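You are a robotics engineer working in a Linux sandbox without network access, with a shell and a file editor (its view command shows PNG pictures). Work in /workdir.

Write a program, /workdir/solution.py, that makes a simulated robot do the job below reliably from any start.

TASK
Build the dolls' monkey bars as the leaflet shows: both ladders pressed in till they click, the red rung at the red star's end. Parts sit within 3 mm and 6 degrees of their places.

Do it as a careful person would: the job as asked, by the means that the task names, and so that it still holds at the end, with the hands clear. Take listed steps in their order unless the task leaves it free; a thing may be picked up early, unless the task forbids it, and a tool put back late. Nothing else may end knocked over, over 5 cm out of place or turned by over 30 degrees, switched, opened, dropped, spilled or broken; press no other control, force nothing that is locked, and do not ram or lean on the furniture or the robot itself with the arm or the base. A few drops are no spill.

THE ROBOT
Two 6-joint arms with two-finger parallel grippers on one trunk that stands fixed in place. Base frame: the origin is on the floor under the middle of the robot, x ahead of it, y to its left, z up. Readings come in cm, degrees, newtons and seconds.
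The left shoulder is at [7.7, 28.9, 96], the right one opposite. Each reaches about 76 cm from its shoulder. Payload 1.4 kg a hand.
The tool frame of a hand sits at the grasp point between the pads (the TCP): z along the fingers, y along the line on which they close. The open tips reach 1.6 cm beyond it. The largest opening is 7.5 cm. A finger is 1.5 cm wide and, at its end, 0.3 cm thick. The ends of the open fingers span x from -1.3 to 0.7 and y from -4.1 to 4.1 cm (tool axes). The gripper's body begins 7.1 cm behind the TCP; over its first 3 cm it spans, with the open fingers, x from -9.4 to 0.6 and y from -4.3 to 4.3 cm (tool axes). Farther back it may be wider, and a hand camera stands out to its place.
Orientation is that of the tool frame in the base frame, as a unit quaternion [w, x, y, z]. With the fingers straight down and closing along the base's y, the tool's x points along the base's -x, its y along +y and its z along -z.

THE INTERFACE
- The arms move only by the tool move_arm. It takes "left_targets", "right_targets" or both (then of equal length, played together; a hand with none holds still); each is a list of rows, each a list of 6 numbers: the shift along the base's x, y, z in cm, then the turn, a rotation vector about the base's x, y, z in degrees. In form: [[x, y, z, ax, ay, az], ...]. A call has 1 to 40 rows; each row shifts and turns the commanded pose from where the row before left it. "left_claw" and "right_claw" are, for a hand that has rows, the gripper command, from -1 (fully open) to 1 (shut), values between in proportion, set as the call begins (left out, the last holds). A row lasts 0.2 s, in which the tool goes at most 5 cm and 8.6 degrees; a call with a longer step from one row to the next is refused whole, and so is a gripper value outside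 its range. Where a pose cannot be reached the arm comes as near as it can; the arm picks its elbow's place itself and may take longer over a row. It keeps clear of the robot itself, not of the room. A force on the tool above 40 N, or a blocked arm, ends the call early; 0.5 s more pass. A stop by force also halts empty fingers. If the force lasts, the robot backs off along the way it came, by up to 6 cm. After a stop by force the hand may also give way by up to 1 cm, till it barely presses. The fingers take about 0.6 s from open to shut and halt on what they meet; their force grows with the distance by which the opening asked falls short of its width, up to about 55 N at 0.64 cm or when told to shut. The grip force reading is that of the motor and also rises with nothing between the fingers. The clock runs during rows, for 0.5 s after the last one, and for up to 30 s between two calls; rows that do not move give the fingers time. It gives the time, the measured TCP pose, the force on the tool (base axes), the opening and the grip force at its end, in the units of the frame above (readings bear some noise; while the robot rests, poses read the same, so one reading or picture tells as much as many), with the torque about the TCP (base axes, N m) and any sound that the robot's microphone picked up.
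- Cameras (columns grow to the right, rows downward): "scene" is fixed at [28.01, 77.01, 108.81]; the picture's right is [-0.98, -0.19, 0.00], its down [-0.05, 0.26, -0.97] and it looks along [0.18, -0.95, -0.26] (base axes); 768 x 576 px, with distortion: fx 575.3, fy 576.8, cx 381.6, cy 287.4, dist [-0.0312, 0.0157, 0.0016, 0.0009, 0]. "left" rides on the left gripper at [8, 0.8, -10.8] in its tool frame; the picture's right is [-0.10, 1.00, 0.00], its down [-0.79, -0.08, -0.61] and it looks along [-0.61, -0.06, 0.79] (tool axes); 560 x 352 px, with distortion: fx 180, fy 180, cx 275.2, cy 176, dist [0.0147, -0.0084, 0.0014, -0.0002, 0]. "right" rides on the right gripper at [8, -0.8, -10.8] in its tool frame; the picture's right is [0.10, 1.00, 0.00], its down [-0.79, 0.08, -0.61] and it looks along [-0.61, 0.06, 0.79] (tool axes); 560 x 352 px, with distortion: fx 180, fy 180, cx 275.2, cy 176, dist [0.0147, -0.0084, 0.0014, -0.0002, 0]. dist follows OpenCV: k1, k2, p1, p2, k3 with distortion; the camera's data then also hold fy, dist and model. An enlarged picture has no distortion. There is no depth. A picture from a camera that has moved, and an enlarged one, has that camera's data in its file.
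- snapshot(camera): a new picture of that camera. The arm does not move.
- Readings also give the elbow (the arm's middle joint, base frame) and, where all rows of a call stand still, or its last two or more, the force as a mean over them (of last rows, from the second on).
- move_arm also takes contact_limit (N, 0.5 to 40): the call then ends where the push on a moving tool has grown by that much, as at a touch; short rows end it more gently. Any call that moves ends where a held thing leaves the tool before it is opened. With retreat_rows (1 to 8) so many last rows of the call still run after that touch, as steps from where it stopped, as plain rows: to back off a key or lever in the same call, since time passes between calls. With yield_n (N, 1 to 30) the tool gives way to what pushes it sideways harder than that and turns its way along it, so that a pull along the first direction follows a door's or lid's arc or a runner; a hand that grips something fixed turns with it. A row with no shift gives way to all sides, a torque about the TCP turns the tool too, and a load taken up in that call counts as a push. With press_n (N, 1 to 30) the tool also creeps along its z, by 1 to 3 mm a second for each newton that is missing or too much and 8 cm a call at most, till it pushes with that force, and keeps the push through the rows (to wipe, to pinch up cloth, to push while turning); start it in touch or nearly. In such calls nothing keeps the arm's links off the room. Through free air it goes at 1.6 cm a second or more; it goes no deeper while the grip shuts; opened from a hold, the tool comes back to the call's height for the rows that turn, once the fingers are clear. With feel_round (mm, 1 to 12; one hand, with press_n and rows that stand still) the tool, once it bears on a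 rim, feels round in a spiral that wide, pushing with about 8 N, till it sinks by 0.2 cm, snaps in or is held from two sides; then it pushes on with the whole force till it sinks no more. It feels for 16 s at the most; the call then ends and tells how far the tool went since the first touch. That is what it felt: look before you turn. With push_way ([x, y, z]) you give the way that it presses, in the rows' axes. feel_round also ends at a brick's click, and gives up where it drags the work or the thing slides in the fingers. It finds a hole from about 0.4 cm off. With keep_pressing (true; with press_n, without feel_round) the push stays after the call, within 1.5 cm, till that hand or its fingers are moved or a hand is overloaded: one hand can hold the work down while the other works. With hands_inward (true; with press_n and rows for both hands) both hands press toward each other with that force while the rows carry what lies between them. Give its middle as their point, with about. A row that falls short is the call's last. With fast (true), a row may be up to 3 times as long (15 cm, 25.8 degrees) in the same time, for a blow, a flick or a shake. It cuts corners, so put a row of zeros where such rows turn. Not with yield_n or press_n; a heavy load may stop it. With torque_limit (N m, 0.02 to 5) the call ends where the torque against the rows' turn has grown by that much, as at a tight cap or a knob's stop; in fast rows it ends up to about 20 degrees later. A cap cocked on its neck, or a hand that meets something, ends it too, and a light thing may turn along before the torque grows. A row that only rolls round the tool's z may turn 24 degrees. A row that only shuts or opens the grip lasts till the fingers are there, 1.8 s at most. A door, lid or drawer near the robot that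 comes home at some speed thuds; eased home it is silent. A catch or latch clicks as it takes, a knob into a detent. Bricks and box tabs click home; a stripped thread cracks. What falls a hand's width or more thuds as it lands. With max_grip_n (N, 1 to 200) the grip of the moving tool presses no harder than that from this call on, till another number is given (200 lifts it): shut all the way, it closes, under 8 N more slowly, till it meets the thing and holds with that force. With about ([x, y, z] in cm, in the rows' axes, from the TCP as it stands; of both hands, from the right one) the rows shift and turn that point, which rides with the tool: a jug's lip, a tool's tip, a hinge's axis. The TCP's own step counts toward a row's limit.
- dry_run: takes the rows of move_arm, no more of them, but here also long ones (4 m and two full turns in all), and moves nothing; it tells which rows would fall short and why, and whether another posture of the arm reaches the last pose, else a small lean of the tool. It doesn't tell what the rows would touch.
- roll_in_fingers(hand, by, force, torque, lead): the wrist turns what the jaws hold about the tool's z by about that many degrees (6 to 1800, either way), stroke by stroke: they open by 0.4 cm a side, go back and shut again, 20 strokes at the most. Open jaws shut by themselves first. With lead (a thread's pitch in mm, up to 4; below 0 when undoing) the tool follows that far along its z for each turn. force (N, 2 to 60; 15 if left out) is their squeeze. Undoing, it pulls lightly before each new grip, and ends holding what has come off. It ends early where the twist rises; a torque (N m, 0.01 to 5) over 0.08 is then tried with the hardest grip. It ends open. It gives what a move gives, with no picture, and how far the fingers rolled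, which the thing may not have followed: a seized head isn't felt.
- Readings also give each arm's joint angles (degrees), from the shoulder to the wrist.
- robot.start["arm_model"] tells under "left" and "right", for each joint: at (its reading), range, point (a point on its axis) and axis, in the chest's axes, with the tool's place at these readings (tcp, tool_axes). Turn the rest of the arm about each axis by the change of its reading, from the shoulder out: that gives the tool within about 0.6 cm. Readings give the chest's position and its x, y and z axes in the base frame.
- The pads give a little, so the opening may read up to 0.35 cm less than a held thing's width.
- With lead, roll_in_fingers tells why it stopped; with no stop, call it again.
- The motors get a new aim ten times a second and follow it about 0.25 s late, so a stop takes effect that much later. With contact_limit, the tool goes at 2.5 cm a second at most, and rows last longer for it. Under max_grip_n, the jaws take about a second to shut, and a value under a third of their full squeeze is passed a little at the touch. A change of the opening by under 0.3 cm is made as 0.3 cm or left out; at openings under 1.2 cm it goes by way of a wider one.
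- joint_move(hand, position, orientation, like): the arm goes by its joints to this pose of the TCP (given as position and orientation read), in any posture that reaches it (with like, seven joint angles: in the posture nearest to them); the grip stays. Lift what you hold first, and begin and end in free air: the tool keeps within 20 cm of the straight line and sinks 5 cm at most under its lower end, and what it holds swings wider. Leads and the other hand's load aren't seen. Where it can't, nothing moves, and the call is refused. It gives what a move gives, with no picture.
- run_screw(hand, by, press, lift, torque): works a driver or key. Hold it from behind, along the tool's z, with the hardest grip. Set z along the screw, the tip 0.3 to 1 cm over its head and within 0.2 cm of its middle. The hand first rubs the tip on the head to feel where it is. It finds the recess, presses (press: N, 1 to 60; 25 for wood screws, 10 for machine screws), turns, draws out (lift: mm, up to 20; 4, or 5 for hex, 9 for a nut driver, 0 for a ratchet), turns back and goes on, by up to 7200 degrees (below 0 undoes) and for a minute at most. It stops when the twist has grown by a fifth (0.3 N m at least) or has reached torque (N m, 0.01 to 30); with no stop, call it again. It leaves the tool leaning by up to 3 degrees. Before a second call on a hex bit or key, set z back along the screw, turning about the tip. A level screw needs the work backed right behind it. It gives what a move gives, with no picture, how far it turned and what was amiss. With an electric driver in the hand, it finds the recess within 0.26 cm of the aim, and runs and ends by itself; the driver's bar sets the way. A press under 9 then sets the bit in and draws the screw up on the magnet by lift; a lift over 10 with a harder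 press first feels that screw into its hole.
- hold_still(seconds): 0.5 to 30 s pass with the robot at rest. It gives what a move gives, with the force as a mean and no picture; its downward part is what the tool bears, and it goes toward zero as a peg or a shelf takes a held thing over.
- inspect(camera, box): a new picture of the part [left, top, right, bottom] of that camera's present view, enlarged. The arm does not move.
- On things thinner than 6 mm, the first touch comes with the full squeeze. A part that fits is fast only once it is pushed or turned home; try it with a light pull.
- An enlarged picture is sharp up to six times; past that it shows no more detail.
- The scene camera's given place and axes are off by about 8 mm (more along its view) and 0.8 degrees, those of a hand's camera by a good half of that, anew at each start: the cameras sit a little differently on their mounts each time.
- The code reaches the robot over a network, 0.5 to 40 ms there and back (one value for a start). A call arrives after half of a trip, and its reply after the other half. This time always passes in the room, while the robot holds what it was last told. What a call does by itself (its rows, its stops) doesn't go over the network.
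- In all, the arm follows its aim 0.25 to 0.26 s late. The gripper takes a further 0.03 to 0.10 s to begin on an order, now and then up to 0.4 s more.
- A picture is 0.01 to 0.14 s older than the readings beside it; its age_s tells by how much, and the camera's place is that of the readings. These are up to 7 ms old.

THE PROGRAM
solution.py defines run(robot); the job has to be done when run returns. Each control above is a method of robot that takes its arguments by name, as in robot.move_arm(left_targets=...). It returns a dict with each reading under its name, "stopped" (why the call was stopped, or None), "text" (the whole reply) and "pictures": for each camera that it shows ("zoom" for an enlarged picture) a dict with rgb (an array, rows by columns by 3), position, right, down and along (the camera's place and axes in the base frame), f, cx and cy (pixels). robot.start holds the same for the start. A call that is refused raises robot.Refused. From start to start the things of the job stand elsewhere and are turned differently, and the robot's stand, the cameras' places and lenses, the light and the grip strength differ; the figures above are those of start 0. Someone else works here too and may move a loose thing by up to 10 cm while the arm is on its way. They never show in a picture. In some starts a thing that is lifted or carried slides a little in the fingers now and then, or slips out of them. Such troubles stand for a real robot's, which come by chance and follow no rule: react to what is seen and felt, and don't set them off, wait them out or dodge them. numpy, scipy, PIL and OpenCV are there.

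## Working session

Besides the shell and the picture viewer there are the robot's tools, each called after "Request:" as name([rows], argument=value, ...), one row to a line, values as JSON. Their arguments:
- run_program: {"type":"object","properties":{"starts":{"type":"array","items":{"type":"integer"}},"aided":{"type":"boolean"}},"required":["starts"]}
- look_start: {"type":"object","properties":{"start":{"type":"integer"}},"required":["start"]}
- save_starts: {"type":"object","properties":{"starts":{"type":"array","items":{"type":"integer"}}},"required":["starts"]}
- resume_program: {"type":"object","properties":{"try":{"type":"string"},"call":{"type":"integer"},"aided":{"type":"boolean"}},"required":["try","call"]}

Start 0 reads:
t: 0.0
left_position: [31.97, 9.24, 96.32]
left_orientation: [0.0, 0.002, 1.0, -0.003]
left_wrist_force: [-0.2, 0.1, -0.1]
left_wrist_torque: [0.0, 0.0, -0.03]
left_gripper_width: 7.5
left_grip_force: 0.2
left_joint angles: [34.3, 21.1, 0.0, 83.3, 75.4, 89.7, 34.0]
left_elbow: [15.51, 23.48, 120.62]
right_position: [22.71, -50.45, 96.21]
right_orientation: [0.002, 0.001, 1.0, -0.004]
right_wrist_force: [0.4, 0.3, -0.5]
right_wrist_torque: [0.02, 0.0, 0.02]
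right_gripper_width: 7.5
right_grip_force: 0.1
right_joint angles: [-44.0, 4.5, 0.0, 103.9, 71.1, 90.2, -43.9]
right_elbow: [8.91, -32.79, 122.29]
chest position: [0.0, -0.0, 96.0]
chest axes: [[1.0, 0.0004, 0.0], [-0.0004, 1.0, 0.0], [0.0, 0.0, 1.0]]
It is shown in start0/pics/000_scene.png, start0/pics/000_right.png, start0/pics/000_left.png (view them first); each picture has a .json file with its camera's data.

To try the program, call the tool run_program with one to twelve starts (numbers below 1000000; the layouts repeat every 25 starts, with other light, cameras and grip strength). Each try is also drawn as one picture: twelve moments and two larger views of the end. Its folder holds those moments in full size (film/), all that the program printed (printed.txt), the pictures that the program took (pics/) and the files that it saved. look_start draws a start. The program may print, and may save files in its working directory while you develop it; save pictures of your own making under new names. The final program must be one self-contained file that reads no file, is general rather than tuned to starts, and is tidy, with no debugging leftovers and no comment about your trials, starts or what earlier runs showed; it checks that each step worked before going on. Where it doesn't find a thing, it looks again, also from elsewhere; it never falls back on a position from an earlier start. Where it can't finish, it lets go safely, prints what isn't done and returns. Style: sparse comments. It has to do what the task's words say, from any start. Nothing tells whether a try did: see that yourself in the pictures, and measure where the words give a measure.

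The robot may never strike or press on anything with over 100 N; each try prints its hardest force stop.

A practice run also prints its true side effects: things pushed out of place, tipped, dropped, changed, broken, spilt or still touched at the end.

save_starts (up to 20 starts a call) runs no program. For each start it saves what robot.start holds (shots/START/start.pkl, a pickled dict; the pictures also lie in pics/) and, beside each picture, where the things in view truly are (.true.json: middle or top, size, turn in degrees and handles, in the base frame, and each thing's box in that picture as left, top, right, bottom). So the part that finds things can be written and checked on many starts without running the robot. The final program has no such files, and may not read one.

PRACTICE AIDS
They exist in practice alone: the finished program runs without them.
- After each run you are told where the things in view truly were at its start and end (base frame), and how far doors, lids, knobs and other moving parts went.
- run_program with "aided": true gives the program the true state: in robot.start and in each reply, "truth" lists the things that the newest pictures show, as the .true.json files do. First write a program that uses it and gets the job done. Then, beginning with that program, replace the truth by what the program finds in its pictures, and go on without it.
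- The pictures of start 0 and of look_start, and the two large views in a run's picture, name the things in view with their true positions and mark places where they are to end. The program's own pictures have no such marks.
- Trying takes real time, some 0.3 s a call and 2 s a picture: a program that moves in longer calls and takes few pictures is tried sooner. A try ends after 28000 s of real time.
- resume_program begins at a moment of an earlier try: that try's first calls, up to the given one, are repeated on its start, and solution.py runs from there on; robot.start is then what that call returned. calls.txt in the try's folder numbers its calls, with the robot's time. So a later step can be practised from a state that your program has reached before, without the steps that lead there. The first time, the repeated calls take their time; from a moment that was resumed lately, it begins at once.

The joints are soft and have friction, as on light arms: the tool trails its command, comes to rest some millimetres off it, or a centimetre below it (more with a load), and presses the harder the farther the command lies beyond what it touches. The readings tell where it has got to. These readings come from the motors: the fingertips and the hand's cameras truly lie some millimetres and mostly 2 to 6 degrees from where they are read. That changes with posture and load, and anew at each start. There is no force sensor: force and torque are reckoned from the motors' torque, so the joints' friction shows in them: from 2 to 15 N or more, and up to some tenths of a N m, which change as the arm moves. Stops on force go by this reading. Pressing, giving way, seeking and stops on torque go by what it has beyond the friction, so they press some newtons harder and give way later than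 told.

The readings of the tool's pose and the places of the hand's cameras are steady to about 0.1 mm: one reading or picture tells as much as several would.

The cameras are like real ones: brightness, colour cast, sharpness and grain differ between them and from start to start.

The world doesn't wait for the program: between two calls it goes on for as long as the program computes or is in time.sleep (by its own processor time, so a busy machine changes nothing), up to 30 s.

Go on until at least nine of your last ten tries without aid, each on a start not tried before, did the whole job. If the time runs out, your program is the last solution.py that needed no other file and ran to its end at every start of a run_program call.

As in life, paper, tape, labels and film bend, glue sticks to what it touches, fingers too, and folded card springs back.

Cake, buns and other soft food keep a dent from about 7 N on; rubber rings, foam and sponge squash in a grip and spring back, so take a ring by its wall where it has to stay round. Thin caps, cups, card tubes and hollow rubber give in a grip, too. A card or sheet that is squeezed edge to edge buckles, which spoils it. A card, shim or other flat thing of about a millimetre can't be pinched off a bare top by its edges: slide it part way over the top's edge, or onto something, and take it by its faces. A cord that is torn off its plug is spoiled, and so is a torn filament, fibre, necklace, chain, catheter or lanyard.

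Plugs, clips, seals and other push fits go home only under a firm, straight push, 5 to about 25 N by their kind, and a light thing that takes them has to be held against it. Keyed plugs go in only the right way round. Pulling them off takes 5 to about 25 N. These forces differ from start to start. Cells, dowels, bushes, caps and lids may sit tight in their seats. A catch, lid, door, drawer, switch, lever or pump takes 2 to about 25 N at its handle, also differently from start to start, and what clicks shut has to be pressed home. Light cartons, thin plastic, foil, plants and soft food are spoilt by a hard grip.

```bash
cd /workdir; ls -laR . | head -50; cat start0/pics/*.json; nproc; free -g; python3 -c "import sys; print(sys.version)"; pip list 2>/dev/null
```

```text
.:
total 16
drwxr-xr-x  4 agent agent 4096 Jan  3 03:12 .
drwxr-xr-x 22 root  root  4096 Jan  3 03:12 ..
drwxr-xr-x  2 agent agent 4096 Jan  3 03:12 pics
drwxr-xr-x  3 agent agent 4096 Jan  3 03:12 start0

./pics:
total 8
drwxr-xr-x 2 agent agent 4096 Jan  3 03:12 .
drwxr-xr-x 4 agent agent 4096 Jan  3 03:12 ..

./start0:
total 12
drwxr-xr-x 3 agent agent 4096 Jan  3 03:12 .
drwxr-xr-x 4 agent agent 4096 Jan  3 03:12 ..
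drwxr-xr-x 2 agent agent 4096 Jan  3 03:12 pics

./start0/pics:
total 1104
drwxr-xr-x 2 agent agent   4096 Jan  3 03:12 .
drwxr-xr-x 3 agent agent   4096 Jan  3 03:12 ..
-rw-r--r-- 1 agent agent    275 Jan  1  1970 000_left.json
-rw-r--r-- 1 agent agent 270491 Jan  1  1970 000_left.png
-rw-r--r-- 1 agent agent    276 Jan  1  1970 000_right.json
-rw-r--r-- 1 agent agent 284143 Jan  1  1970 000_right.png
-rw-r--r-- 1 agent agent    275 Jan  1  1970 000_scene.json
-rw-r--r-- 1 agent agent 547783 Jan  1  1970 000_scene.png
{"position": [23.92, 9.96, 107.05], "right": [0.1024, 0.9947, -0.0062], "down": [0.787, -0.0772, 0.6121], "along": [0.6083, -0.0676, -0.7908], "f": 180.0, "cx": 275.2, "cy": 176.0, "fy": 180.0, "dist": [0.0147, -0.0084, 0.0014, -0.0002, 0], "model": "radial", "age_s": 0.035}{"position": [14.68, -51.26, 106.96], "right": [-0.0944, 0.9955, -0.0078], "down": [0.786, 0.0794, 0.6131], "along": [0.6111, 0.0518, -0.7899], "f": 180.0, "cx": 275.2, "cy": 176.0, "fy": 180.0, "dist": [0.0147, -0.0084, 0.0014, -0.0002, 0], "model": "radial", "age_s": 0.053}{"position": [28.01, 77.01, 108.81], "right": [-0.9821, -0.1883, 0.0], "down": [-0.0489, 0.2552, -0.9656], "along": [0.1818, -0.9484, -0.2598], "f": 575.3, "cx": 381.6, "cy": 287.4, "fy": 576.8, "dist": [-0.0312, 0.0157, 0.0016, 0.0009, 0], "model": "radial", "age_s": 0.046}2
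               total        used        free      shared  buff/cache   available
Mem:               3           0           3           0           0           3
Swap:              0           0           0
3.13.15 (main, Aug  5 2026, 12:25:43) [GCC 15.3.0]
```

View /workdir/start0/pics/000_scene.png

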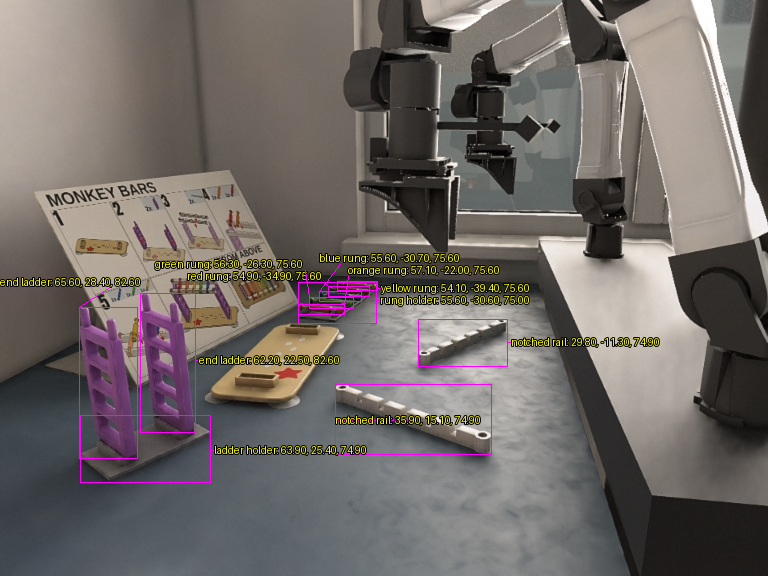

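View /workdir/start0/pics/000_right.png

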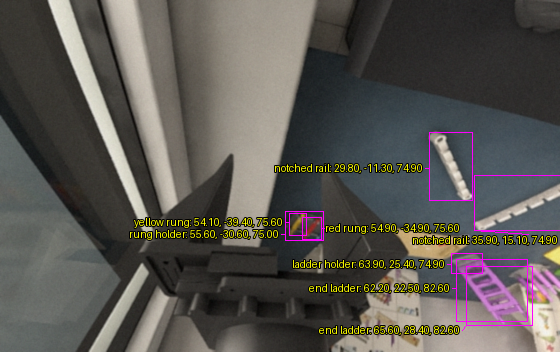

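View /workdir/start0/pics/000_left.png

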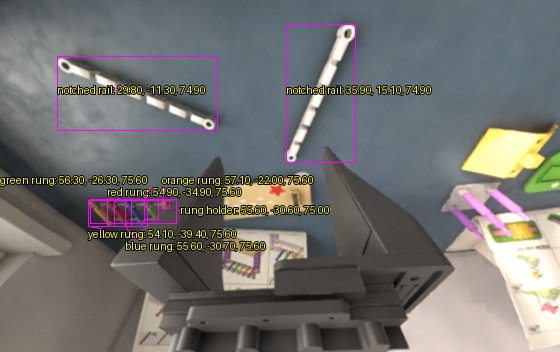

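Request:
save_starts(starts=[0,1,2,3,4,5,6,7,8,9,10,11,12,13,14,15,16,17,18,19])

```text
shots/0: start.pkl, pics/000_scene.true.json, pics/000_right.true.json, pics/000_left.true.json
shots/1: start.pkl, pics/000_scene.true.json, pics/000_right.true.json, pics/000_left.true.json
shots/2: start.pkl, pics/000_scene.true.json, pics/000_right.true.json, pics/000_left.true.json
shots/3: start.pkl, pics/000_scene.true.json, pics/000_right.true.json, pics/000_left.true.json
shots/4: start.pkl, pics/000_scene.true.json, pics/000_right.true.json, pics/000_left.true.json
shots/5: start.pkl, pics/000_scene.true.json, pics/000_right.true.json, pics/000_left.true.json
shots/6: start.pkl, pics/000_scene.true.json, pics/000_right.true.json, pics/000_left.true.json
shots/7: start.pkl, pics/000_scene.true.json, pics/000_right.true.json, pics/000_left.true.json
shots/8: start.pkl, pics/000_scene.true.json, pics/000_right.true.json, pics/000_left.true.json
shots/9: start.pkl, pics/000_scene.true.json, pics/000_right.true.json, pics/000_left.true.json
shots/10: start.pkl, pics/000_scene.true.json, pics/000_right.true.json, pics/000_left.true.json
shots/11: start.pkl, pics/000_scene.true.json, pics/000_right.true.json, pics/000_left.true.json
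shots/12: start.pkl, pics/000_scene.true.json, pics/000_right.true.json, pics/000_left.true.json
shots/13: start.pkl, pics/000_scene.true.json, pics/000_right.true.json, pics/000_left.true.json
shots/14: start.pkl, pics/000_scene.true.json, pics/000_right.true.json, pics/000_left.true.json
shots/15: start.pkl, pics/000_scene.true.json, pics/000_right.true.json, pics/000_left.true.json
shots/16: start.pkl, pics/000_scene.true.json, pics/000_right.true.json, pics/000_left.true.json
shots/17: start.pkl, pics/000_scene.true.json, pics/000_right.true.json, pics/000_left.true.json
shots/18: start.pkl, pics/000_scene.true.json, pics/000_right.true.json, pics/000_left.true.json
shots/19: start.pkl, pics/000_scene.true.json, pics/000_right.true.json, pics/000_left.true.json
```

```bash
cd /workdir; ls -R shots | head -40; python3 -c "
import numpy, scipy, cv2, PIL; print(numpy.__version__, scipy.__version__, cv2.__version__, PIL.__version__)"; python3 -c "import matplotlib"; python3 -c "import skimage"
```

```text
shots:
0
1
10
11
12
13
14
15
16
17
18
19
2
3
4
5
6
7
8
9

shots/0:
pics
start.pkl

shots/0/pics:
000_left.json
000_left.png
000_left.true.json
000_right.json
000_right.png
000_right.true.json
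000_scene.json
000_scene.png
000_scene.true.json

shots/1:
pics
start.pkl
2.3.5 1.16.1 4.12.0 12.3.0Traceback (most recent call last):
  File "<string>", line 1, in <module>
    import matplotlib
ModuleNotFoundError: No module named 'matplotlib'
Traceback (most recent call last):
  File "<string>", line 1, in <module>
    import skimage
ModuleNotFoundError: No module named 'skimage'
```

```bash
cd /workdir; cat shots/0/pics/000_scene.true.json; echo; cat shots/0/pics/000_left.true.json; echo; python3 -c "
import pickle,pprint
d=pickle.load(open('shots/0/start.pkl','rb'))
for k,v in d.items():
    if k=='pictures':
        for c,p in v.items(): print(c,{a:(b if a!='rgb' else b.shape) for a,b in p.items()})
    else: print(k, ':', v)
"
```

```text
{"time_s": 0.0, "things": [{"name": "notched rail", "centre": [35.9, 15.1, 74.9], "size": [22.2, 1.8, 1.8], "yaw": -27.0, "tilt": 0, "foot_top_z": [74.0, 75.8], "box": [335, 384, 491, 454]}, {"name": "notched rail", "centre": [29.8, -11.3, 74.9], "size": [22.2, 1.8, 1.8], "yaw": -125.0, "tilt": 0, "foot_top_z": [74.0, 75.8], "box": [418, 319, 507, 366]}, {"name": "red rung", "centre": [54.9, -34.9, 75.6], "size": [1.2, 9.0, 1.2], "yaw": -100.0, "tilt": 11, "foot_top_z": [74.9, 76.4], "box": [328, 286, 369, 296]}, {"name": "orange rung", "centre": [57.1, -22.0, 75.6], "size": [1.2, 9.0, 1.2], "yaw": -100.0, "tilt": 11, "foot_top_z": [74.9, 76.4], "box": [298, 304, 344, 314]}, {"name": "yellow rung", "centre": [54.1, -39.4, 75.6], "size": [1.2, 9.0, 1.2], "yaw": -100.0, "tilt": 11, "foot_top_z": [74.9, 76.4], "box": [337, 281, 377, 290]}, {"name": "green rung", "centre": [56.3, -26.3, 75.6], "size": [1.2, 9.0, 1.2], "yaw": -100.0, "tilt": 11, "foot_top_z": [74.9, 76.4], "box": [309, 297, 353, 308]}, {"name": "blue rung", "centre":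 [55.6, -30.7, 75.6], "size": [1.2, 9.0, 1.2], "yaw": -100.0, "tilt": 11, "foot_top_z": [74.9, 76.4], "box": [319, 291, 361, 301]}, {"name": "end ladder", "centre": [65.6, 28.4, 82.6], "size": [1.2, 7.3, 15.9], "yaw": -120.0, "tilt": 0, "foot_top_z": [74.7, 90.6], "box": [79, 307, 137, 458]}, {"name": "end ladder", "centre": [62.2, 22.5, 82.6], "size": [1.2, 7.3, 15.9], "yaw": -120.0, "tilt": 0, "foot_top_z": [74.7, 90.6], "box": [140, 293, 195, 432]}, {"name": "ladder holder", "centre": [63.9, 25.4, 74.9], "size": [12.0, 7.0, 1.8], "yaw": -120.0, "tilt": 0, "foot_top_z": [74.0, 75.8], "box": [80, 415, 210, 482]}, {"name": "rung holder", "centre": [55.6, -30.6, 75.0], "size": [21.5, 7.5, 2.0], "yaw": -100.0, "tilt": 0, "foot_top_z": [74.0, 76.0], "box": [298, 282, 376, 323]}]}
{"time_s": 0.0, "things": [{"name": "notched rail", "centre": [35.9, 15.1, 74.9], "size": [22.2, 1.8, 1.8], "yaw": -27.0, "tilt": 0, "foot_top_z": [74.0, 75.8], "box": [286, 24, 355, 162]}, {"name": "notched rail", "centre": [29.8, -11.3, 74.9], "size": [22.2, 1.8, 1.8], "yaw": -125.0, "tilt": 0, "foot_top_z": [74.0, 75.8], "box": [57, 56, 217, 130]}, {"name": "red rung", "centre": [54.9, -34.9, 75.6], "size": [1.2, 9.0, 1.2], "yaw": -100.0, "tilt": 11, "foot_top_z": [74.9, 76.4], "box": [107, 200, 131, 226]}, {"name": "orange rung", "centre": [57.1, -22.0, 75.6], "size": [1.2, 9.0, 1.2], "yaw": -100.0, "tilt": 11, "foot_top_z": [74.9, 76.4], "box": [162, 200, 169, 208]}, {"name": "yellow rung", "centre": [54.1, -39.4, 75.6], "size": [1.2, 9.0, 1.2], "yaw": -100.0, "tilt": 11, "foot_top_z": [74.9, 76.4], "box": [88, 200, 114, 226]}, {"name": "green rung", "centre": [56.3, -26.3, 75.6], "size": [1.2, 9.0, 1.2], "yaw": -100.0, "tilt": 11, "foot_top_z": [74.9, 76.4], "box": [144, 200, 158, 219]}, {"name":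 "blue rung", "centre": [55.6, -30.7, 75.6], "size": [1.2, 9.0, 1.2], "yaw": -100.0, "tilt": 11, "foot_top_z": [74.9, 76.4], "box": [125, 200, 147, 226]}, {"name": "end ladder", "centre": [65.6, 28.4, 82.6], "size": [1.2, 7.3, 15.9], "yaw": -120.0, "tilt": 0, "foot_top_z": [74.7, 90.6]}, {"name": "end ladder", "centre": [62.2, 22.5, 82.6], "size": [1.2, 7.3, 15.9], "yaw": -120.0, "tilt": 0, "foot_top_z": [74.7, 90.6]}, {"name": "ladder holder", "centre": [63.9, 25.4, 74.9], "size": [12.0, 7.0, 1.8], "yaw": -120.0, "tilt": 0, "foot_top_z": [74.0, 75.8]}, {"name": "rung holder", "centre": [55.6, -30.6, 75.0], "size": [21.5, 7.5, 2.0], "yaw": -100.0, "tilt": 0, "foot_top_z": [74.0, 76.0], "box": [90, 199, 176, 223]}]}
stopped : None
text : t: 0.0
left_position: [31.97, 9.24, 96.32]
left_orientation: [0.0, 0.002, 1.0, -0.003]
left_wrist_force: [-0.2, 0.1, -0.1]
left_wrist_torque: [0.0, 0.0, -0.03]
left_gripper_width: 7.5
left_grip_force: 0.2
left_joint angles: [34.3, 21.1, 0.0, 83.3, 75.4, 89.7, 34.0]
left_elbow: [15.51, 23.48, 120.62]
right_position: [22.71, -50.45, 96.21]
right_orientation: [0.002, 0.001, 1.0, -0.004]
right_wrist_force: [0.4, 0.3, -0.5]
right_wrist_torque: [0.02, 0.0, 0.02]
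right_gripper_width: 7.5
right_grip_force: 0.1
right_joint angles: [-44.0, 4.5, 0.0, 103.9, 71.1, 90.2, -43.9]
right_elbow: [8.91, -32.79, 122.29]
chest position: [0.0, -0.0, 96.0]
chest axes: [[1.0, 0.0004, 0.0], [-0.0004, 1.0, 0.0], [0.0, 0.0, 1.0]]
t : 0.0
left_position : [31.97, 9.24, 96.32]
left_orientation : [0.0, 0.002, 1.0, -0.003]
left_wrist_force : [-0.2, 0.1, -0.1]
left_wrist_torque : [0.0, 0.0, -0.03]
left_gripper_width : 7.5
left_grip_force : 0.2
left_joint angles : [34.3, 21.1, 0.0, 83.3, 75.4, 89.7, 34.0]
left_elbow : [15.51, 23.48, 120.62]
right_position : [22.71, -50.45, 96.21]
right_orientation : [0.002, 0.001, 1.0, -0.004]
right_wrist_force : [0.4, 0.3, -0.5]
right_wrist_torque : [0.02, 0.0, 0.02]
right_gripper_width : 7.5
right_grip_force : 0.1
right_joint angles : [-44.0, 4.5, 0.0, 103.9, 71.1, 90.2, -43.9]
right_elbow : [8.91, -32.79, 122.29]
chest position : [0.0, -0.0, 96.0]
chest axes : [[1.0, 0.0004, 0.0], [-0.0004, 1.0, 0.0], [0.0, 0.0, 1.0]]
scene {'position': array([ 28.01,  77.01, 108.81]), 'right': array([-0.9821, -0.1883,  0.    ]), 'down': array([-0.0489,  0.2552, -0.9656]), 'along': array([ 0.1818, -0.9484, -0.2598]), 'f': 575.3, 'cx': 381.6, 'cy': 287.4, 'fy': 576.8, 'dist': array([-0.0312,  0.0157,  0.0016,  0.0009,  0.    ]), 'model': 'radial', 'age_s': 0.046, 'rgb': (576, 768, 3)}
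right {'position': array([ 14.68, -51.26, 106.96]), 'right': array([-0.0944,  0.9955, -0.0078]), 'down': array([0.786 , 0.0794, 0.6131]), 'along': array([ 0.6111,  0.0518, -0.7899]), 'f': 180.0, 'cx': 275.2, 'cy': 176.0, 'fy': 180.0, 'dist': array([ 0.0147, -0.0084,  0.0014, -0.0002,  0.    ]), 'model': 'radial', 'age_s': 0.053, 'rgb': (352, 560, 3)}
left {'position': array([ 23.92,   9.96, 107.05]), 'right': array([ 0.1024,  0.9947, -0.0062]), 'down': array([ 0.787 , -0.0772,  0.6121]), 'along': array([ 0.6083, -0.0676, -0.7908]), 'f': 180.0, 'cx': 275.2, 'cy': 176.0, 'fy': 180.0, 'dist': array([ 0.0147, -0.0084,  0.0014, -0.0002,  0.    ]), 'model': 'radial', 'age_s': 0.035, 'rgb': (352, 560, 3)}
arm_model : {'left': {'at': [34.29, 21.1, 0.0, 83.31, 75.39, 89.72, 34.03], 'range': [[-148.0, 173.0], [-88.0, 118.0], [0.0, 0.0], [2.0, 175.0], [-88.0, 88.0], [2.0, 178.0], [-118.0, 118.0]], 'point': [[6.0, 30.0, -4.09], [7.65, 28.87, 0.0], [7.65, 28.87, 0.0], [15.5, 23.52, 24.63], [36.34, 9.31, 24.35], [39.63, 7.07, 16.96], [36.37, 9.28, 13.42]], 'axis': [[0.0, 0.0, -1.0], [0.5633, 0.8262, 0.0], [0.0, 0.0, 0.0], [0.5633, 0.8262, 0.0], [0.5633, 0.8262, 0.0], [0.8262, -0.5633, 0.0036], [-0.0002, 0.006, 1.0]], 'slides': [False, False, False, False, False, False, False], 'tcp': [31.97, 9.22, 0.32], 'tool_axes': [[-1.0, 0.0046, -0.0003], [0.0046, 1.0, -0.006], [0.0002, -0.006, -1.0]]}, 'right': {'at': [-44.03, 4.51, 0.0, 103.95, 71.1, 90.17, -43.88], 'range': [[-148.0, 173.0], [-88.0, 118.0], [0.0, 0.0], [2.0, 175.0], [-88.0, 88.0], [2.0, 178.0], [-118.0, 118.0]], 'point': [[6.0, -30.0, -4.09], [7.44, -31.39, 0.0], [7.44, -31.39, 0.0], [8.93, -32.83, 26.32], [27.01, -50.3, 24.25], [29.89, -53.09, 16.88], [27.06, -50.37, 13.32]], 'axis': [[0.0, 0.0, 1.0], [0.695, 0.719, 0.0], [0.0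, 0.0, 0.0], [0.695, 0.719, 0.0], [0.695, 0.719, 0.0], [-0.719, 0.695, -0.0077], [0.0035, -0.0075, -1.0]], 'slides': [False, False, False, False, False, False, False], 'tcp': [22.71, -50.46, 0.21], 'tool_axes': [[-1.0, 0.0026, -0.0035], [0.0026, 1.0, -0.0075], [0.0035, -0.0075, -1.0]]}}
```

```bash
cd /workdir; mkdir -p v; cat > mont.py <<'E'
import sys, cv2, numpy as np
def mont(files, cols, out, scale=1.0, labels=None):
    ims=[cv2.imread(f) if isinstance(f,str) else f for f in files]
    ims=[cv2.resize(i,None,fx=scale,fy=scale,interpolation=cv2.INTER_AREA if scale<1 else cv2.INTER_CUBIC) for i in ims]
    h=max(i.shape[0] for i in ims); w=max(i.shape[1] for i in ims)
    rows=(len(ims)+cols-1)//cols
    M=np.zeros((rows*h,cols*w,3),np.uint8)
    for k,i in enumerate(ims):
        r,c=divmod(k,cols); M[r*h:r*h+i.shape[0],c*w:c*w+i.shape[1]]=i
        t=labels[k] if labels else (files[k][-28:] if isinstance(files[k],str) else str(k))
        cv2.putText(M,t,(c*w+3,r*h+14),cv2.FONT_HERSHEY_SIMPLEX,0.45,(0,255,255),1)
    cv2.imwrite(out,M)
if __name__=='__main__':
    mont(sys.argv[4:],int(sys.argv[1]),sys.argv[2],float(sys.argv[3]))
E
python3 mont.py 2 v/a.png 1 shots/{0,1,2,3}/pics/000_scene.png; python3 mont.py 2 v/b.png 1 shots/{4,5,6,7}/pics/000_scene.png
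```

```text
(no output)
```

View /workdir/v/a.png

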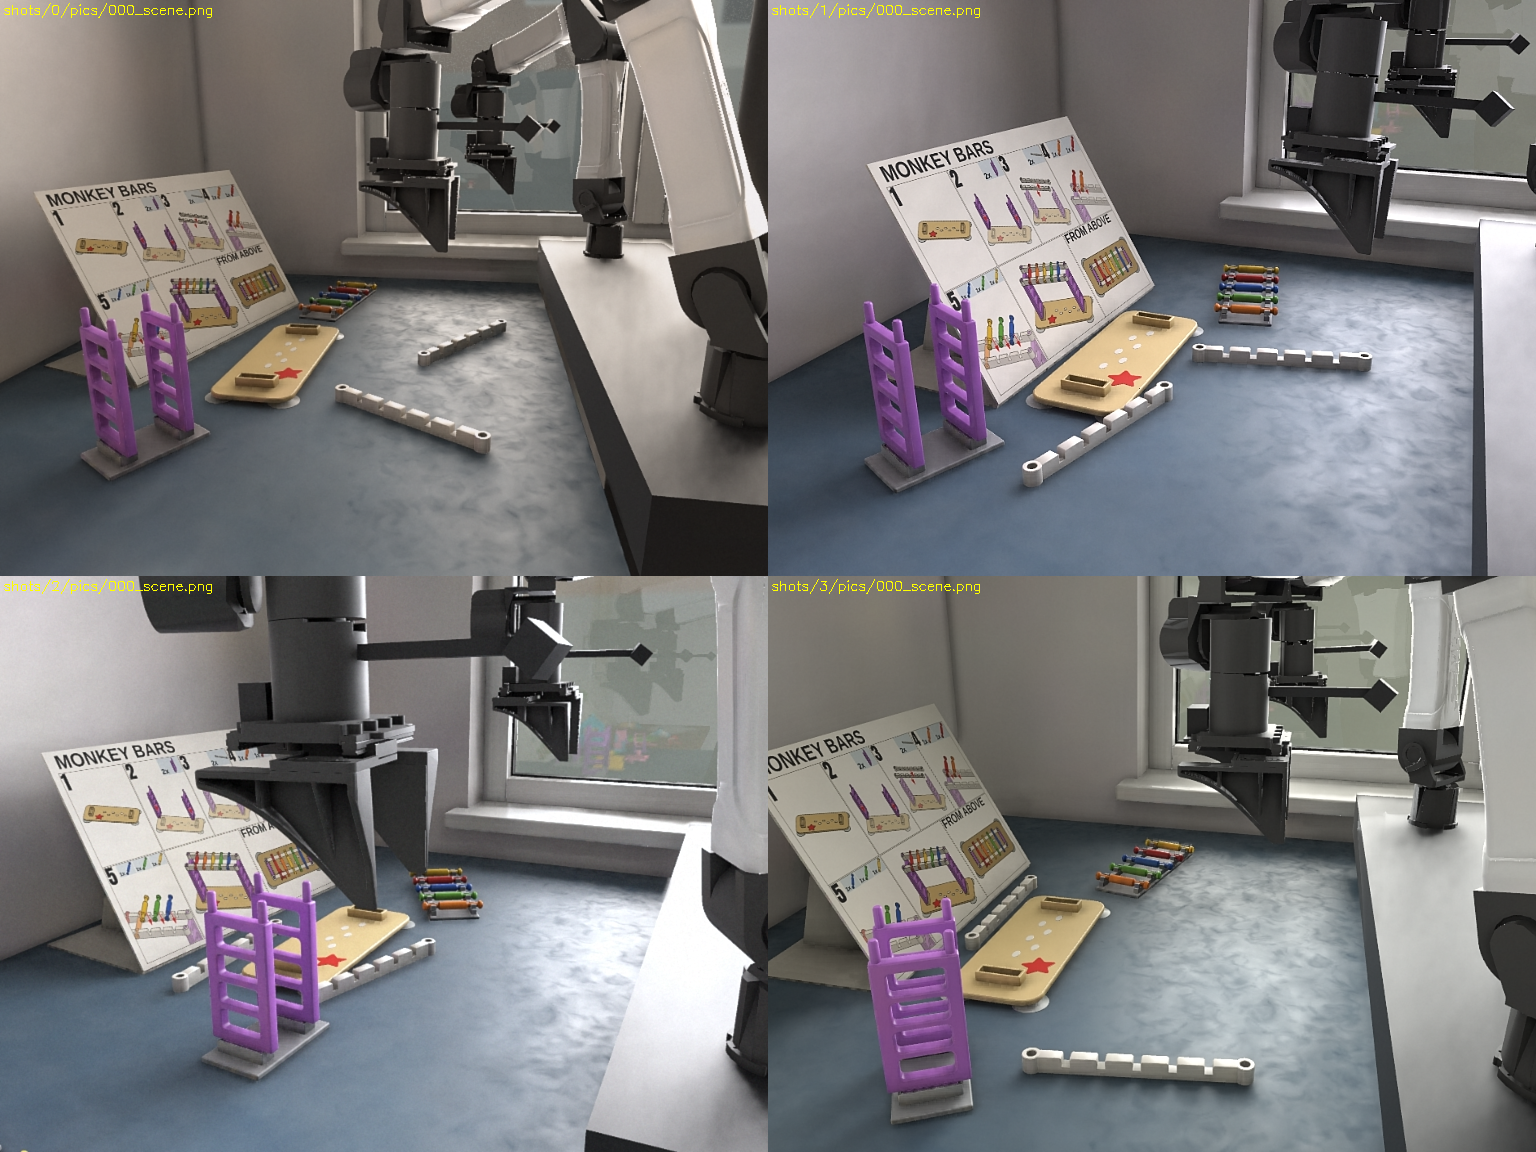

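View /workdir/v/b.png

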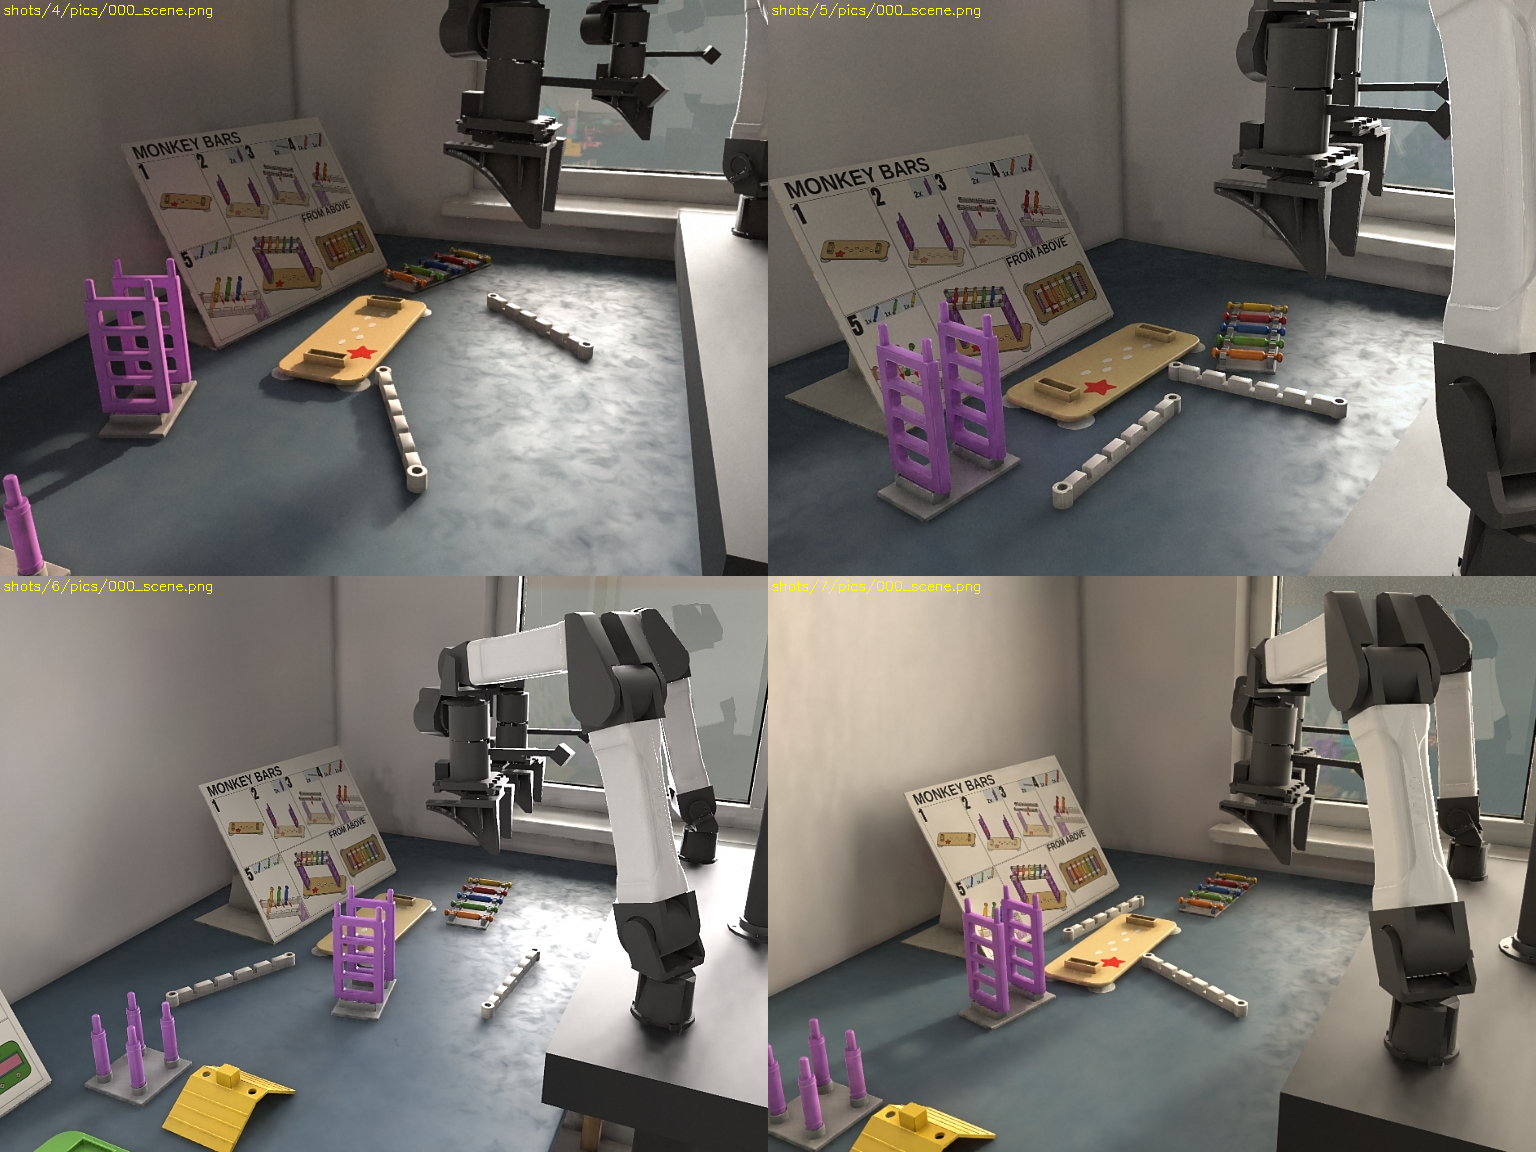

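Request:
save_starts(starts=[20,21,22,23,24,25,26,27,28,29,30,31,32,33,34,35,36,37,38,39])

```text
shots/20: start.pkl, pics/000_scene.true.json, pics/000_right.true.json, pics/000_left.true.json
shots/21: start.pkl, pics/000_scene.true.json, pics/000_right.true.json, pics/000_left.true.json
shots/22: start.pkl, pics/000_scene.true.json, pics/000_right.true.json, pics/000_left.true.json
shots/23: start.pkl, pics/000_scene.true.json, pics/000_right.true.json, pics/000_left.true.json
shots/24: start.pkl, pics/000_scene.true.json, pics/000_right.true.json, pics/000_left.true.json
shots/25: start.pkl, pics/000_scene.true.json, pics/000_right.true.json, pics/000_left.true.json
shots/26: start.pkl, pics/000_scene.true.json, pics/000_right.true.json, pics/000_left.true.json
shots/27: start.pkl, pics/000_scene.true.json, pics/000_right.true.json, pics/000_left.true.json
shots/28: start.pkl, pics/000_scene.true.json, pics/000_right.true.json, pics/000_left.true.json
shots/29: start.pkl, pics/000_scene.true.json, pics/000_right.true.json, pics/000_left.true.json
shots/30: start.pkl, pics/000_scene.true.json, pics/000_right.true.json, pics/000_left.true.json
shots/31: start.pkl, pics/000_scene.true.json, pics/000_right.true.json, pics/000_left.true.json
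shots/32: start.pkl, pics/000_scene.true.json, pics/000_right.true.json, pics/000_left.true.json
shots/33: start.pkl, pics/000_scene.true.json, pics/000_right.true.json, pics/000_left.true.json
shots/34: start.pkl, pics/000_scene.true.json, pics/000_right.true.json, pics/000_left.true.json
shots/35: start.pkl, pics/000_scene.true.json, pics/000_right.true.json, pics/000_left.true.json
shots/36: start.pkl, pics/000_scene.true.json, pics/000_right.true.json, pics/000_left.true.json
shots/37: start.pkl, pics/000_scene.true.json, pics/000_right.true.json, pics/000_left.true.json
shots/38: start.pkl, pics/000_scene.true.json, pics/000_right.true.json, pics/000_left.true.json
shots/39: start.pkl, pics/000_scene.true.json, pics/000_right.true.json, pics/000_left.true.json
```

```bash
cd /workdir; python3 mont.py 3 v/a.png 0.75 shots/{8,9,10,11,12,13,14,15,16}/pics/000_scene.png; python3 mont.py 3 v/b.png 0.75 shots/{17,18,19,20,21,22,23,24,25}/pics/000_scene.png
python3 - <<'E'
import json,pickle
for s in range(40):
    th={}
    for c in ['scene','left','right']:
        for t in json.load(open(f'shots/{s}/pics/000_{c}.true.json'))['things']:
            th[(t['name'],tuple(t['centre']))]=t
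    d=pickle.load(open(f'shots/{s}/start.pkl','rb'))
    o=f"{s:2d} "
    for k,t in sorted(th.items()):
        if 'rung' in t['name'] and 'holder' not in t['name']: continue
        if t['name']=='end ladder': continue
        o+=f"{t['name'][:7]} {t['centre']} {t['yaw']:.0f} | "
    print(o, d['left_position'],d['right_position'], d['chest position'])
E
```

```text
 0 ladder  [63.9, 25.4, 74.9] -120 | notched [29.8, -11.3, 74.9] -125 | notched [35.9, 15.1, 74.9] -27 | rung ho [55.6, -30.6, 75.0] -100 |  [31.97, 9.24, 96.32] [22.71, -50.45, 96.21] [0.0, -0.0, 96.0]
 1 notched [38.2, -6.9, 74.9] 15 | notched [51.3, 16.6, 74.9] 74 | rung ho [48.0, -27.4, 75.0] -77 |  [26.98, 4.84, 96.28] [23.14, -49.44, 99.16] [0.01, -0.0, 96.0]
 2 ladder  [50.4, 25.1, 74.9] -95 | notched [47.9, 5.9, 74.9] -108 | notched [67.1, 8.4, 74.9] -90 | rung ho [51.2, -26.5, 75.0] -60 | tower p [62.0, 50.0, 79.2] -90 | tower p [62.0, 56.0, 79.2] -90 | tower p [67.6, 50.0, 79.2] -90 | tower r [50.3, 53.5, 76.9] -93 |  [28.91, 41.88, 99.3] [31.89, -23.2, 99.42] [-0.02, 0.01, 95.99]
 3 ladder  [56.6, 26.6, 74.9] -60 | notched [37.7, 21.5, 74.9] 9 | notched [64.8, -8.6, 74.9] -89 | rung ho [49.0, -29.7, 75.0] -103 |  [26.52, 6.16, 96.3] [22.87, -50.0, 96.18] [0.02, 0.0, 96.0]
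 4 notched [34.7, -11.8, 74.9] -42 | notched [44.0, 19.6, 74.9] -60 | rung ho [54.6, -30.4, 75.0] -114 |  [32.27, 8.17, 96.36] [22.99, -49.7, 98.59] [-0.02, -0.0, 96.01]
 5 ladder  [55.0, 27.9, 74.9] -91 | notched [38.8, -4.1, 74.9] -174 | notched [44.1, 14.6, 74.9] 93 | rung ho [46.4, -19.0, 75.0] -68 |  [26.76, 5.74, 96.26] [32.96, -21.71, 96.28] [-0.0, 0.0, 96.0]
 6 ladder  [47.7, 23.3, 74.9] -79 | notched [28.8, 10.0, 74.9] 85 | notched [68.3, 28.1, 74.9] -116 | rung ho [43.4, -17.7, 75.0] -85 |  [31.49, 10.76, 98.47] [34.53, -18.98, 96.21] [-0.01, -0.01, 96.01]
 7 notched [40.1, 6.7, 74.9] 155 | notched [64.6, -10.9, 74.9] 80 | rung ho [50.5, -31.7, 75.0] -92 |  [27.35, 1.67, 96.31] [33.74, -29.11, 96.23] [0.02, 0.02, 96.0]
 8 ladder  [55.5, 23.5, 74.9] -118 | notched [30.4, -1.7, 74.9] 88 | notched [44.0, 4.7, 74.9] 119 | rung ho [52.6, -36.2, 75.0] -89 |  [27.34, -0.57, 99.02] [19.33, -52.36, 96.22] [-0.01, 0.0, 96.0]
 9 ladder  [58.8, 23.8, 74.9] -118 | notched [38.0, 8.8, 74.9] 169 | notched [42.6, -7.7, 74.9] 111 | rung ho [52.0, -33.5, 75.0] -99 |  [27.14, 3.45, 96.3] [35.07, -28.77, 96.25] [-0.0, 0.0, 96.0]
10 ladder  [54.1, 29.6, 74.9] -113 | notched [32.6, -7.5, 74.9] 11 | notched [38.8, 15.3, 74.9] -23 | rung ho [50.3, -30.8, 75.0] -112 |  [27.04, 4.02, 96.29] [22.54, -50.47, 96.09] [0.02, 0.01, 95.99]
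11 notched [40.3, -5.2, 74.9] 155 | notched [41.4, 18.4, 74.9] 85 | rung ho [55.5, -29.1, 75.0] -95 |  [27.02, 4.53, 96.32] [30.91, -24.44, 99.86] [0.0, -0.01, 95.98]
12 ladder  [54.7, 26.2, 74.9] -127 | notched [37.1, 17.4, 74.9] -128 | notched [41.5, -17.5, 74.9] 106 | rung ho [54.8, -32.1, 75.0] -95 |  [27.24, 2.54, 96.3] [35.57, -29.07, 96.29] [-0.0, -0.0, 95.99]
13 ladder  [56.0, 27.1, 74.9] -80 | notched [33.6, -8.1, 74.9] -4 | notched [44.6, 14.2, 74.9] 111 | post ho [64.8, 53.0, 74.8] -90 | rung ho [47.3, -27.4, 75.0] -112 | tower p [62.0, 50.0, 79.2] -90 | tower p [62.0, 56.0, 79.2] -90 | tower p [67.6, 50.0, 79.2] -90 | tower r [50.3, 53.5, 76.9] -93 |  [28.84, 42.15, 95.9] [33.16, -27.51, 98.68] [0.0, 0.01, 96.0]
14 ladder  [51.4, 26.4, 74.9] -84 | notched [31.4, 3.5, 74.9] -9 | notched [40.3, -11.8, 74.9] 97 |  [26.94, 5.05, 96.29] [22.44, -50.56, 96.21] [-0.0, -0.03, 95.99]
15 ladder  [60.8, 23.7, 74.9] -81 | notched [37.8, -5.0, 74.9] -75 | notched [38.1, 17.0, 74.9] -131 | rung ho [52.9, -30.8, 75.0] -109 | tower p [62.0, 50.0, 79.2] -90 | tower p [62.0, 56.0, 79.2] -90 | tower p [67.6, 50.0, 79.2] -90 | tower r [50.3, 53.5, 76.9] -93 |  [29.27, 41.68, 100.42] [22.54, -50.4, 96.19] [-0.01, 0.02, 96.0]
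16 ladder  [51.7, 22.4, 74.9] -118 | notched [44.8, 5.0, 74.9] -152 | notched [68.8, -6.6, 74.9] -91 | rung ho [51.4, -18.9, 75.0] -85 | tower p [67.0, 50.0, 79.2] -90 | tower r [55.3, 53.5, 76.9] -93 |  [28.37, 43.27, 100.17] [29.8, -14.86, 102.33] [0.0, -0.02, 96.0]
17 notched [30.3, 4.1, 74.9] -124 | notched [63.9, -10.0, 74.9] -100 | rung ho [48.9, -31.6, 75.0] -102 |  [27.17, 3.12, 96.33] [21.43, -51.24, 96.11] [0.02, 0.0, 96.0]
18 ladder  [55.9, 27.2, 74.9] -118 | notched [32.4, 16.8, 74.9] -53 | notched [38.1, -3.1, 74.9] 46 | rung ho [45.5, -28.2, 75.0] -128 |  [26.85, 5.06, 96.4] [36.35, -26.55, 96.22] [0.0, -0.01, 95.98]
19 notched [37.3, 2.8, 74.9] -101 | notched [39.5, -25.2, 74.9] -121 | post ho [64.8, 43.0, 74.8] -90 | rung ho [55.9, -37.2, 75.0] -86 | tower d [44.8, 70.0, 74.4] -88 | tower p [62.0, 40.0, 79.2] -90 | tower p [62.0, 46.0, 79.2] -90 | tower p [67.6, 40.0, 79.2] -90 | tower r [50.3, 43.5, 76.9] -93 |  [30.79, 37.86, 95.91] [32.74, -32.2, 96.23] [-0.0, 0.0, 95.98]
20 ladder  [56.0, 29.7, 74.9] -83 | notched [36.3, -9.6, 74.9] -29 | notched [38.7, 16.4, 74.9] -52 | post ho [64.8, 53.0, 74.8] -90 | rung ho [54.9, -28.5, 75.0] -118 | tower p [62.0, 50.0, 79.2] -90 | tower p [62.0, 56.0, 79.2] -90 | tower p [67.6, 50.0, 79.2] -90 | tower r [50.3, 53.5, 76.9] -93 |  [28.82, 42.55, 98.76] [23.2, -49.77, 96.12] [0.01, -0.01, 96.0]
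21 notched [37.5, -19.8, 74.9] 12 | notched [39.1, -9.3, 74.9] 17 | rung ho [52.1, -38.0, 75.0] -94 |  [27.35, 0.98, 96.36] [18.65, -52.47, 98.12] [0.0, 0.01, 96.0]
22 ladder  [50.8, 19.4, 74.9] -105 | notched [41.1, 8.2, 74.9] -174 | notched [63.4, 3.9, 74.9] -86 | post ho [64.8, 48.0, 74.8] -90 | tower p [62.0, 45.0, 79.2] -90 | tower p [62.0, 51.0, 79.2] -90 | tower p [67.6, 45.0, 79.2] -90 | tower p [67.6, 51.0, 79.2] -90 | tower r [50.3, 48.5, 76.9] -93 |  [30.03, 39.81, 96.0] [20.77, -51.6, 96.12] [-0.01, 0.01, 96.0]
23 notched [42.4, 21.2, 74.9] 174 | notched [43.1, -1.8, 74.9] 60 | rung ho [43.2, -30.5, 75.0] -71 |  [27.19, 3.31, 96.36] [30.41, -25.23, 102.82] [0.01, -0.01, 95.99]
24 notched [37.5, -12.4, 74.9] 106 | notched [43.3, 15.3, 74.9] 99 | rung ho [50.8, -26.7, 75.0] -88 |  [27.25, 3.46, 99.89] [33.59, -26.2, 96.26] [-0.0, -0.01, 95.98]
25 notched [29.8, -11.3, 74.9] -125 | notched [35.9, 15.1, 74.9] -27 |  [27.14, 3.28, 96.3] [22.72, -50.34, 100.87] [0.0, 0.01, 96.01]
26 notched [38.2, -6.9, 74.9] 15 | notched [51.3, 16.6, 74.9] 74 | rung ho [48.0, -27.4, 75.0] -77 |  [26.83, 5.43, 96.29] [34.64, -26.48, 96.26] [0.03, -0.0, 96.0]
27 ladder  [50.4, 25.1, 74.9] -95 | notched [47.9, 5.9, 74.9] -108 | notched [67.1, 8.4, 74.9] -90 | post ho [64.8, 53.0, 74.8] -90 | rung ho [51.2, -26.5, 75.0] -60 | tower p [62.0, 50.0, 79.2] -90 | tower p [62.0, 56.0, 79.2] -90 | tower p [67.6, 50.0, 79.2] -90 | tower r [50.3, 53.5, 76.9] -93 |  [29.07, 41.95, 95.93] [22.8, -50.24, 96.12] [-0.0, -0.0, 96.0]
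28 ladder  [56.6, 26.6, 74.9] -60 | notched [37.7, 21.5, 74.9] 9 | notched [64.8, -8.6, 74.9] -89 | rung ho [49.0, -29.7, 75.0] -103 |  [26.76, 4.92, 99.51] [22.81, -49.94, 96.14] [-0.01, -0.01, 96.0]
29 notched [34.7, -11.8, 74.9] -42 | notched [44.0, 19.6, 74.9] -60 |  [26.31, 6.99, 98.82] [22.78, -49.5, 100.9] [0.02, -0.01, 96.0]
30 ladder  [55.0, 27.9, 74.9] -91 | notched [38.8, -4.1, 74.9] -174 | notched [44.1, 14.6, 74.9] 93 | rung ho [46.4, -19.0, 75.0] -68 | tower p [62.0, 50.0, 79.2] -90 | tower p [62.0, 56.0, 79.2] -90 | tower p [67.6, 50.0, 79.2] -90 | tower r [50.3, 53.5, 76.9] -93 |  [27.73, 44.12, 98.75] [35.78, -23.18, 98.57] [-0.01, -0.01, 95.99]
31 ladder  [47.7, 23.3, 74.9] -79 | notched [28.8, 10.0, 74.9] 85 | notched [68.3, 28.1, 74.9] -116 | rung ho [43.4, -17.7, 75.0] -85 |  [30.85, 12.38, 100.89] [30.99, -12.02, 98.64] [-0.01, 0.02, 96.01]
32 ladder  [61.2, 23.4, 74.9] -103 | notched [40.1, 6.7, 74.9] 155 | notched [64.6, -10.9, 74.9] 80 | rung ho [50.5, -31.7, 75.0] -92 |  [26.85, 5.55, 96.26] [21.49, -51.2, 100.65] [-0.01, -0.01, 96.0]
33 ladder  [55.5, 23.5, 74.9] -118 | notched [30.4, -1.7, 74.9] 88 | notched [44.0, 4.7, 74.9] 119 |  [27.04, 4.3, 96.3] [19.56, -52.35, 101.24] [-0.02, -0.01, 95.99]
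34 ladder  [58.8, 23.8, 74.9] -118 | notched [38.0, 8.8, 74.9] 169 | notched [42.6, -7.7, 74.9] 111 | rung ho [52.0, -33.5, 75.0] -99 |  [27.37, 1.12, 96.33] [21.29, -51.34, 96.23] [0.0, -0.0, 96.0]
35 ladder  [54.1, 29.6, 74.9] -113 | notched [32.6, -7.5, 74.9] 11 | notched [38.8, 15.3, 74.9] -23 | rung ho [50.3, -30.8, 75.0] -112 |  [27.15, 3.36, 96.27] [32.3, -22.56, 102.99] [-0.01, 0.02, 96.01]
36 ladder  [58.7, 29.6, 74.9] -86 | notched [40.3, -5.2, 74.9] 155 | notched [41.4, 18.4, 74.9] 85 | rung ho [55.5, -29.1, 75.0] -95 |  [26.48, 6.5, 96.32] [23.31, -49.76, 96.17] [0.01, 0.0, 96.0]
37 ladder  [54.7, 26.2, 74.9] -127 | notched [37.1, 17.4, 74.9] -128 | notched [41.5, -17.5, 74.9] 106 | rung ho [54.8, -32.1, 75.0] -95 |  [32.41, 8.41, 96.21] [22.52, -50.57, 96.17] [-0.0, 0.01, 96.03]
38 ladder  [56.0, 27.1, 74.9] -80 | notched [33.6, -8.1, 74.9] -4 | notched [44.6, 14.2, 74.9] 111 | rung ho [47.3, -27.4, 75.0] -112 |  [26.95, 5.15, 96.31] [36.06, -27.3, 96.25] [0.01, 0.0, 96.03]
39 ladder  [51.4, 26.4, 74.9] -84 | notched [31.4, 3.5, 74.9] -9 | notched [40.3, -11.8, 74.9] 97 |  [26.82, 4.71, 96.32] [22.42, -50.49, 96.17] [0.01, 0.01, 96.0]
```

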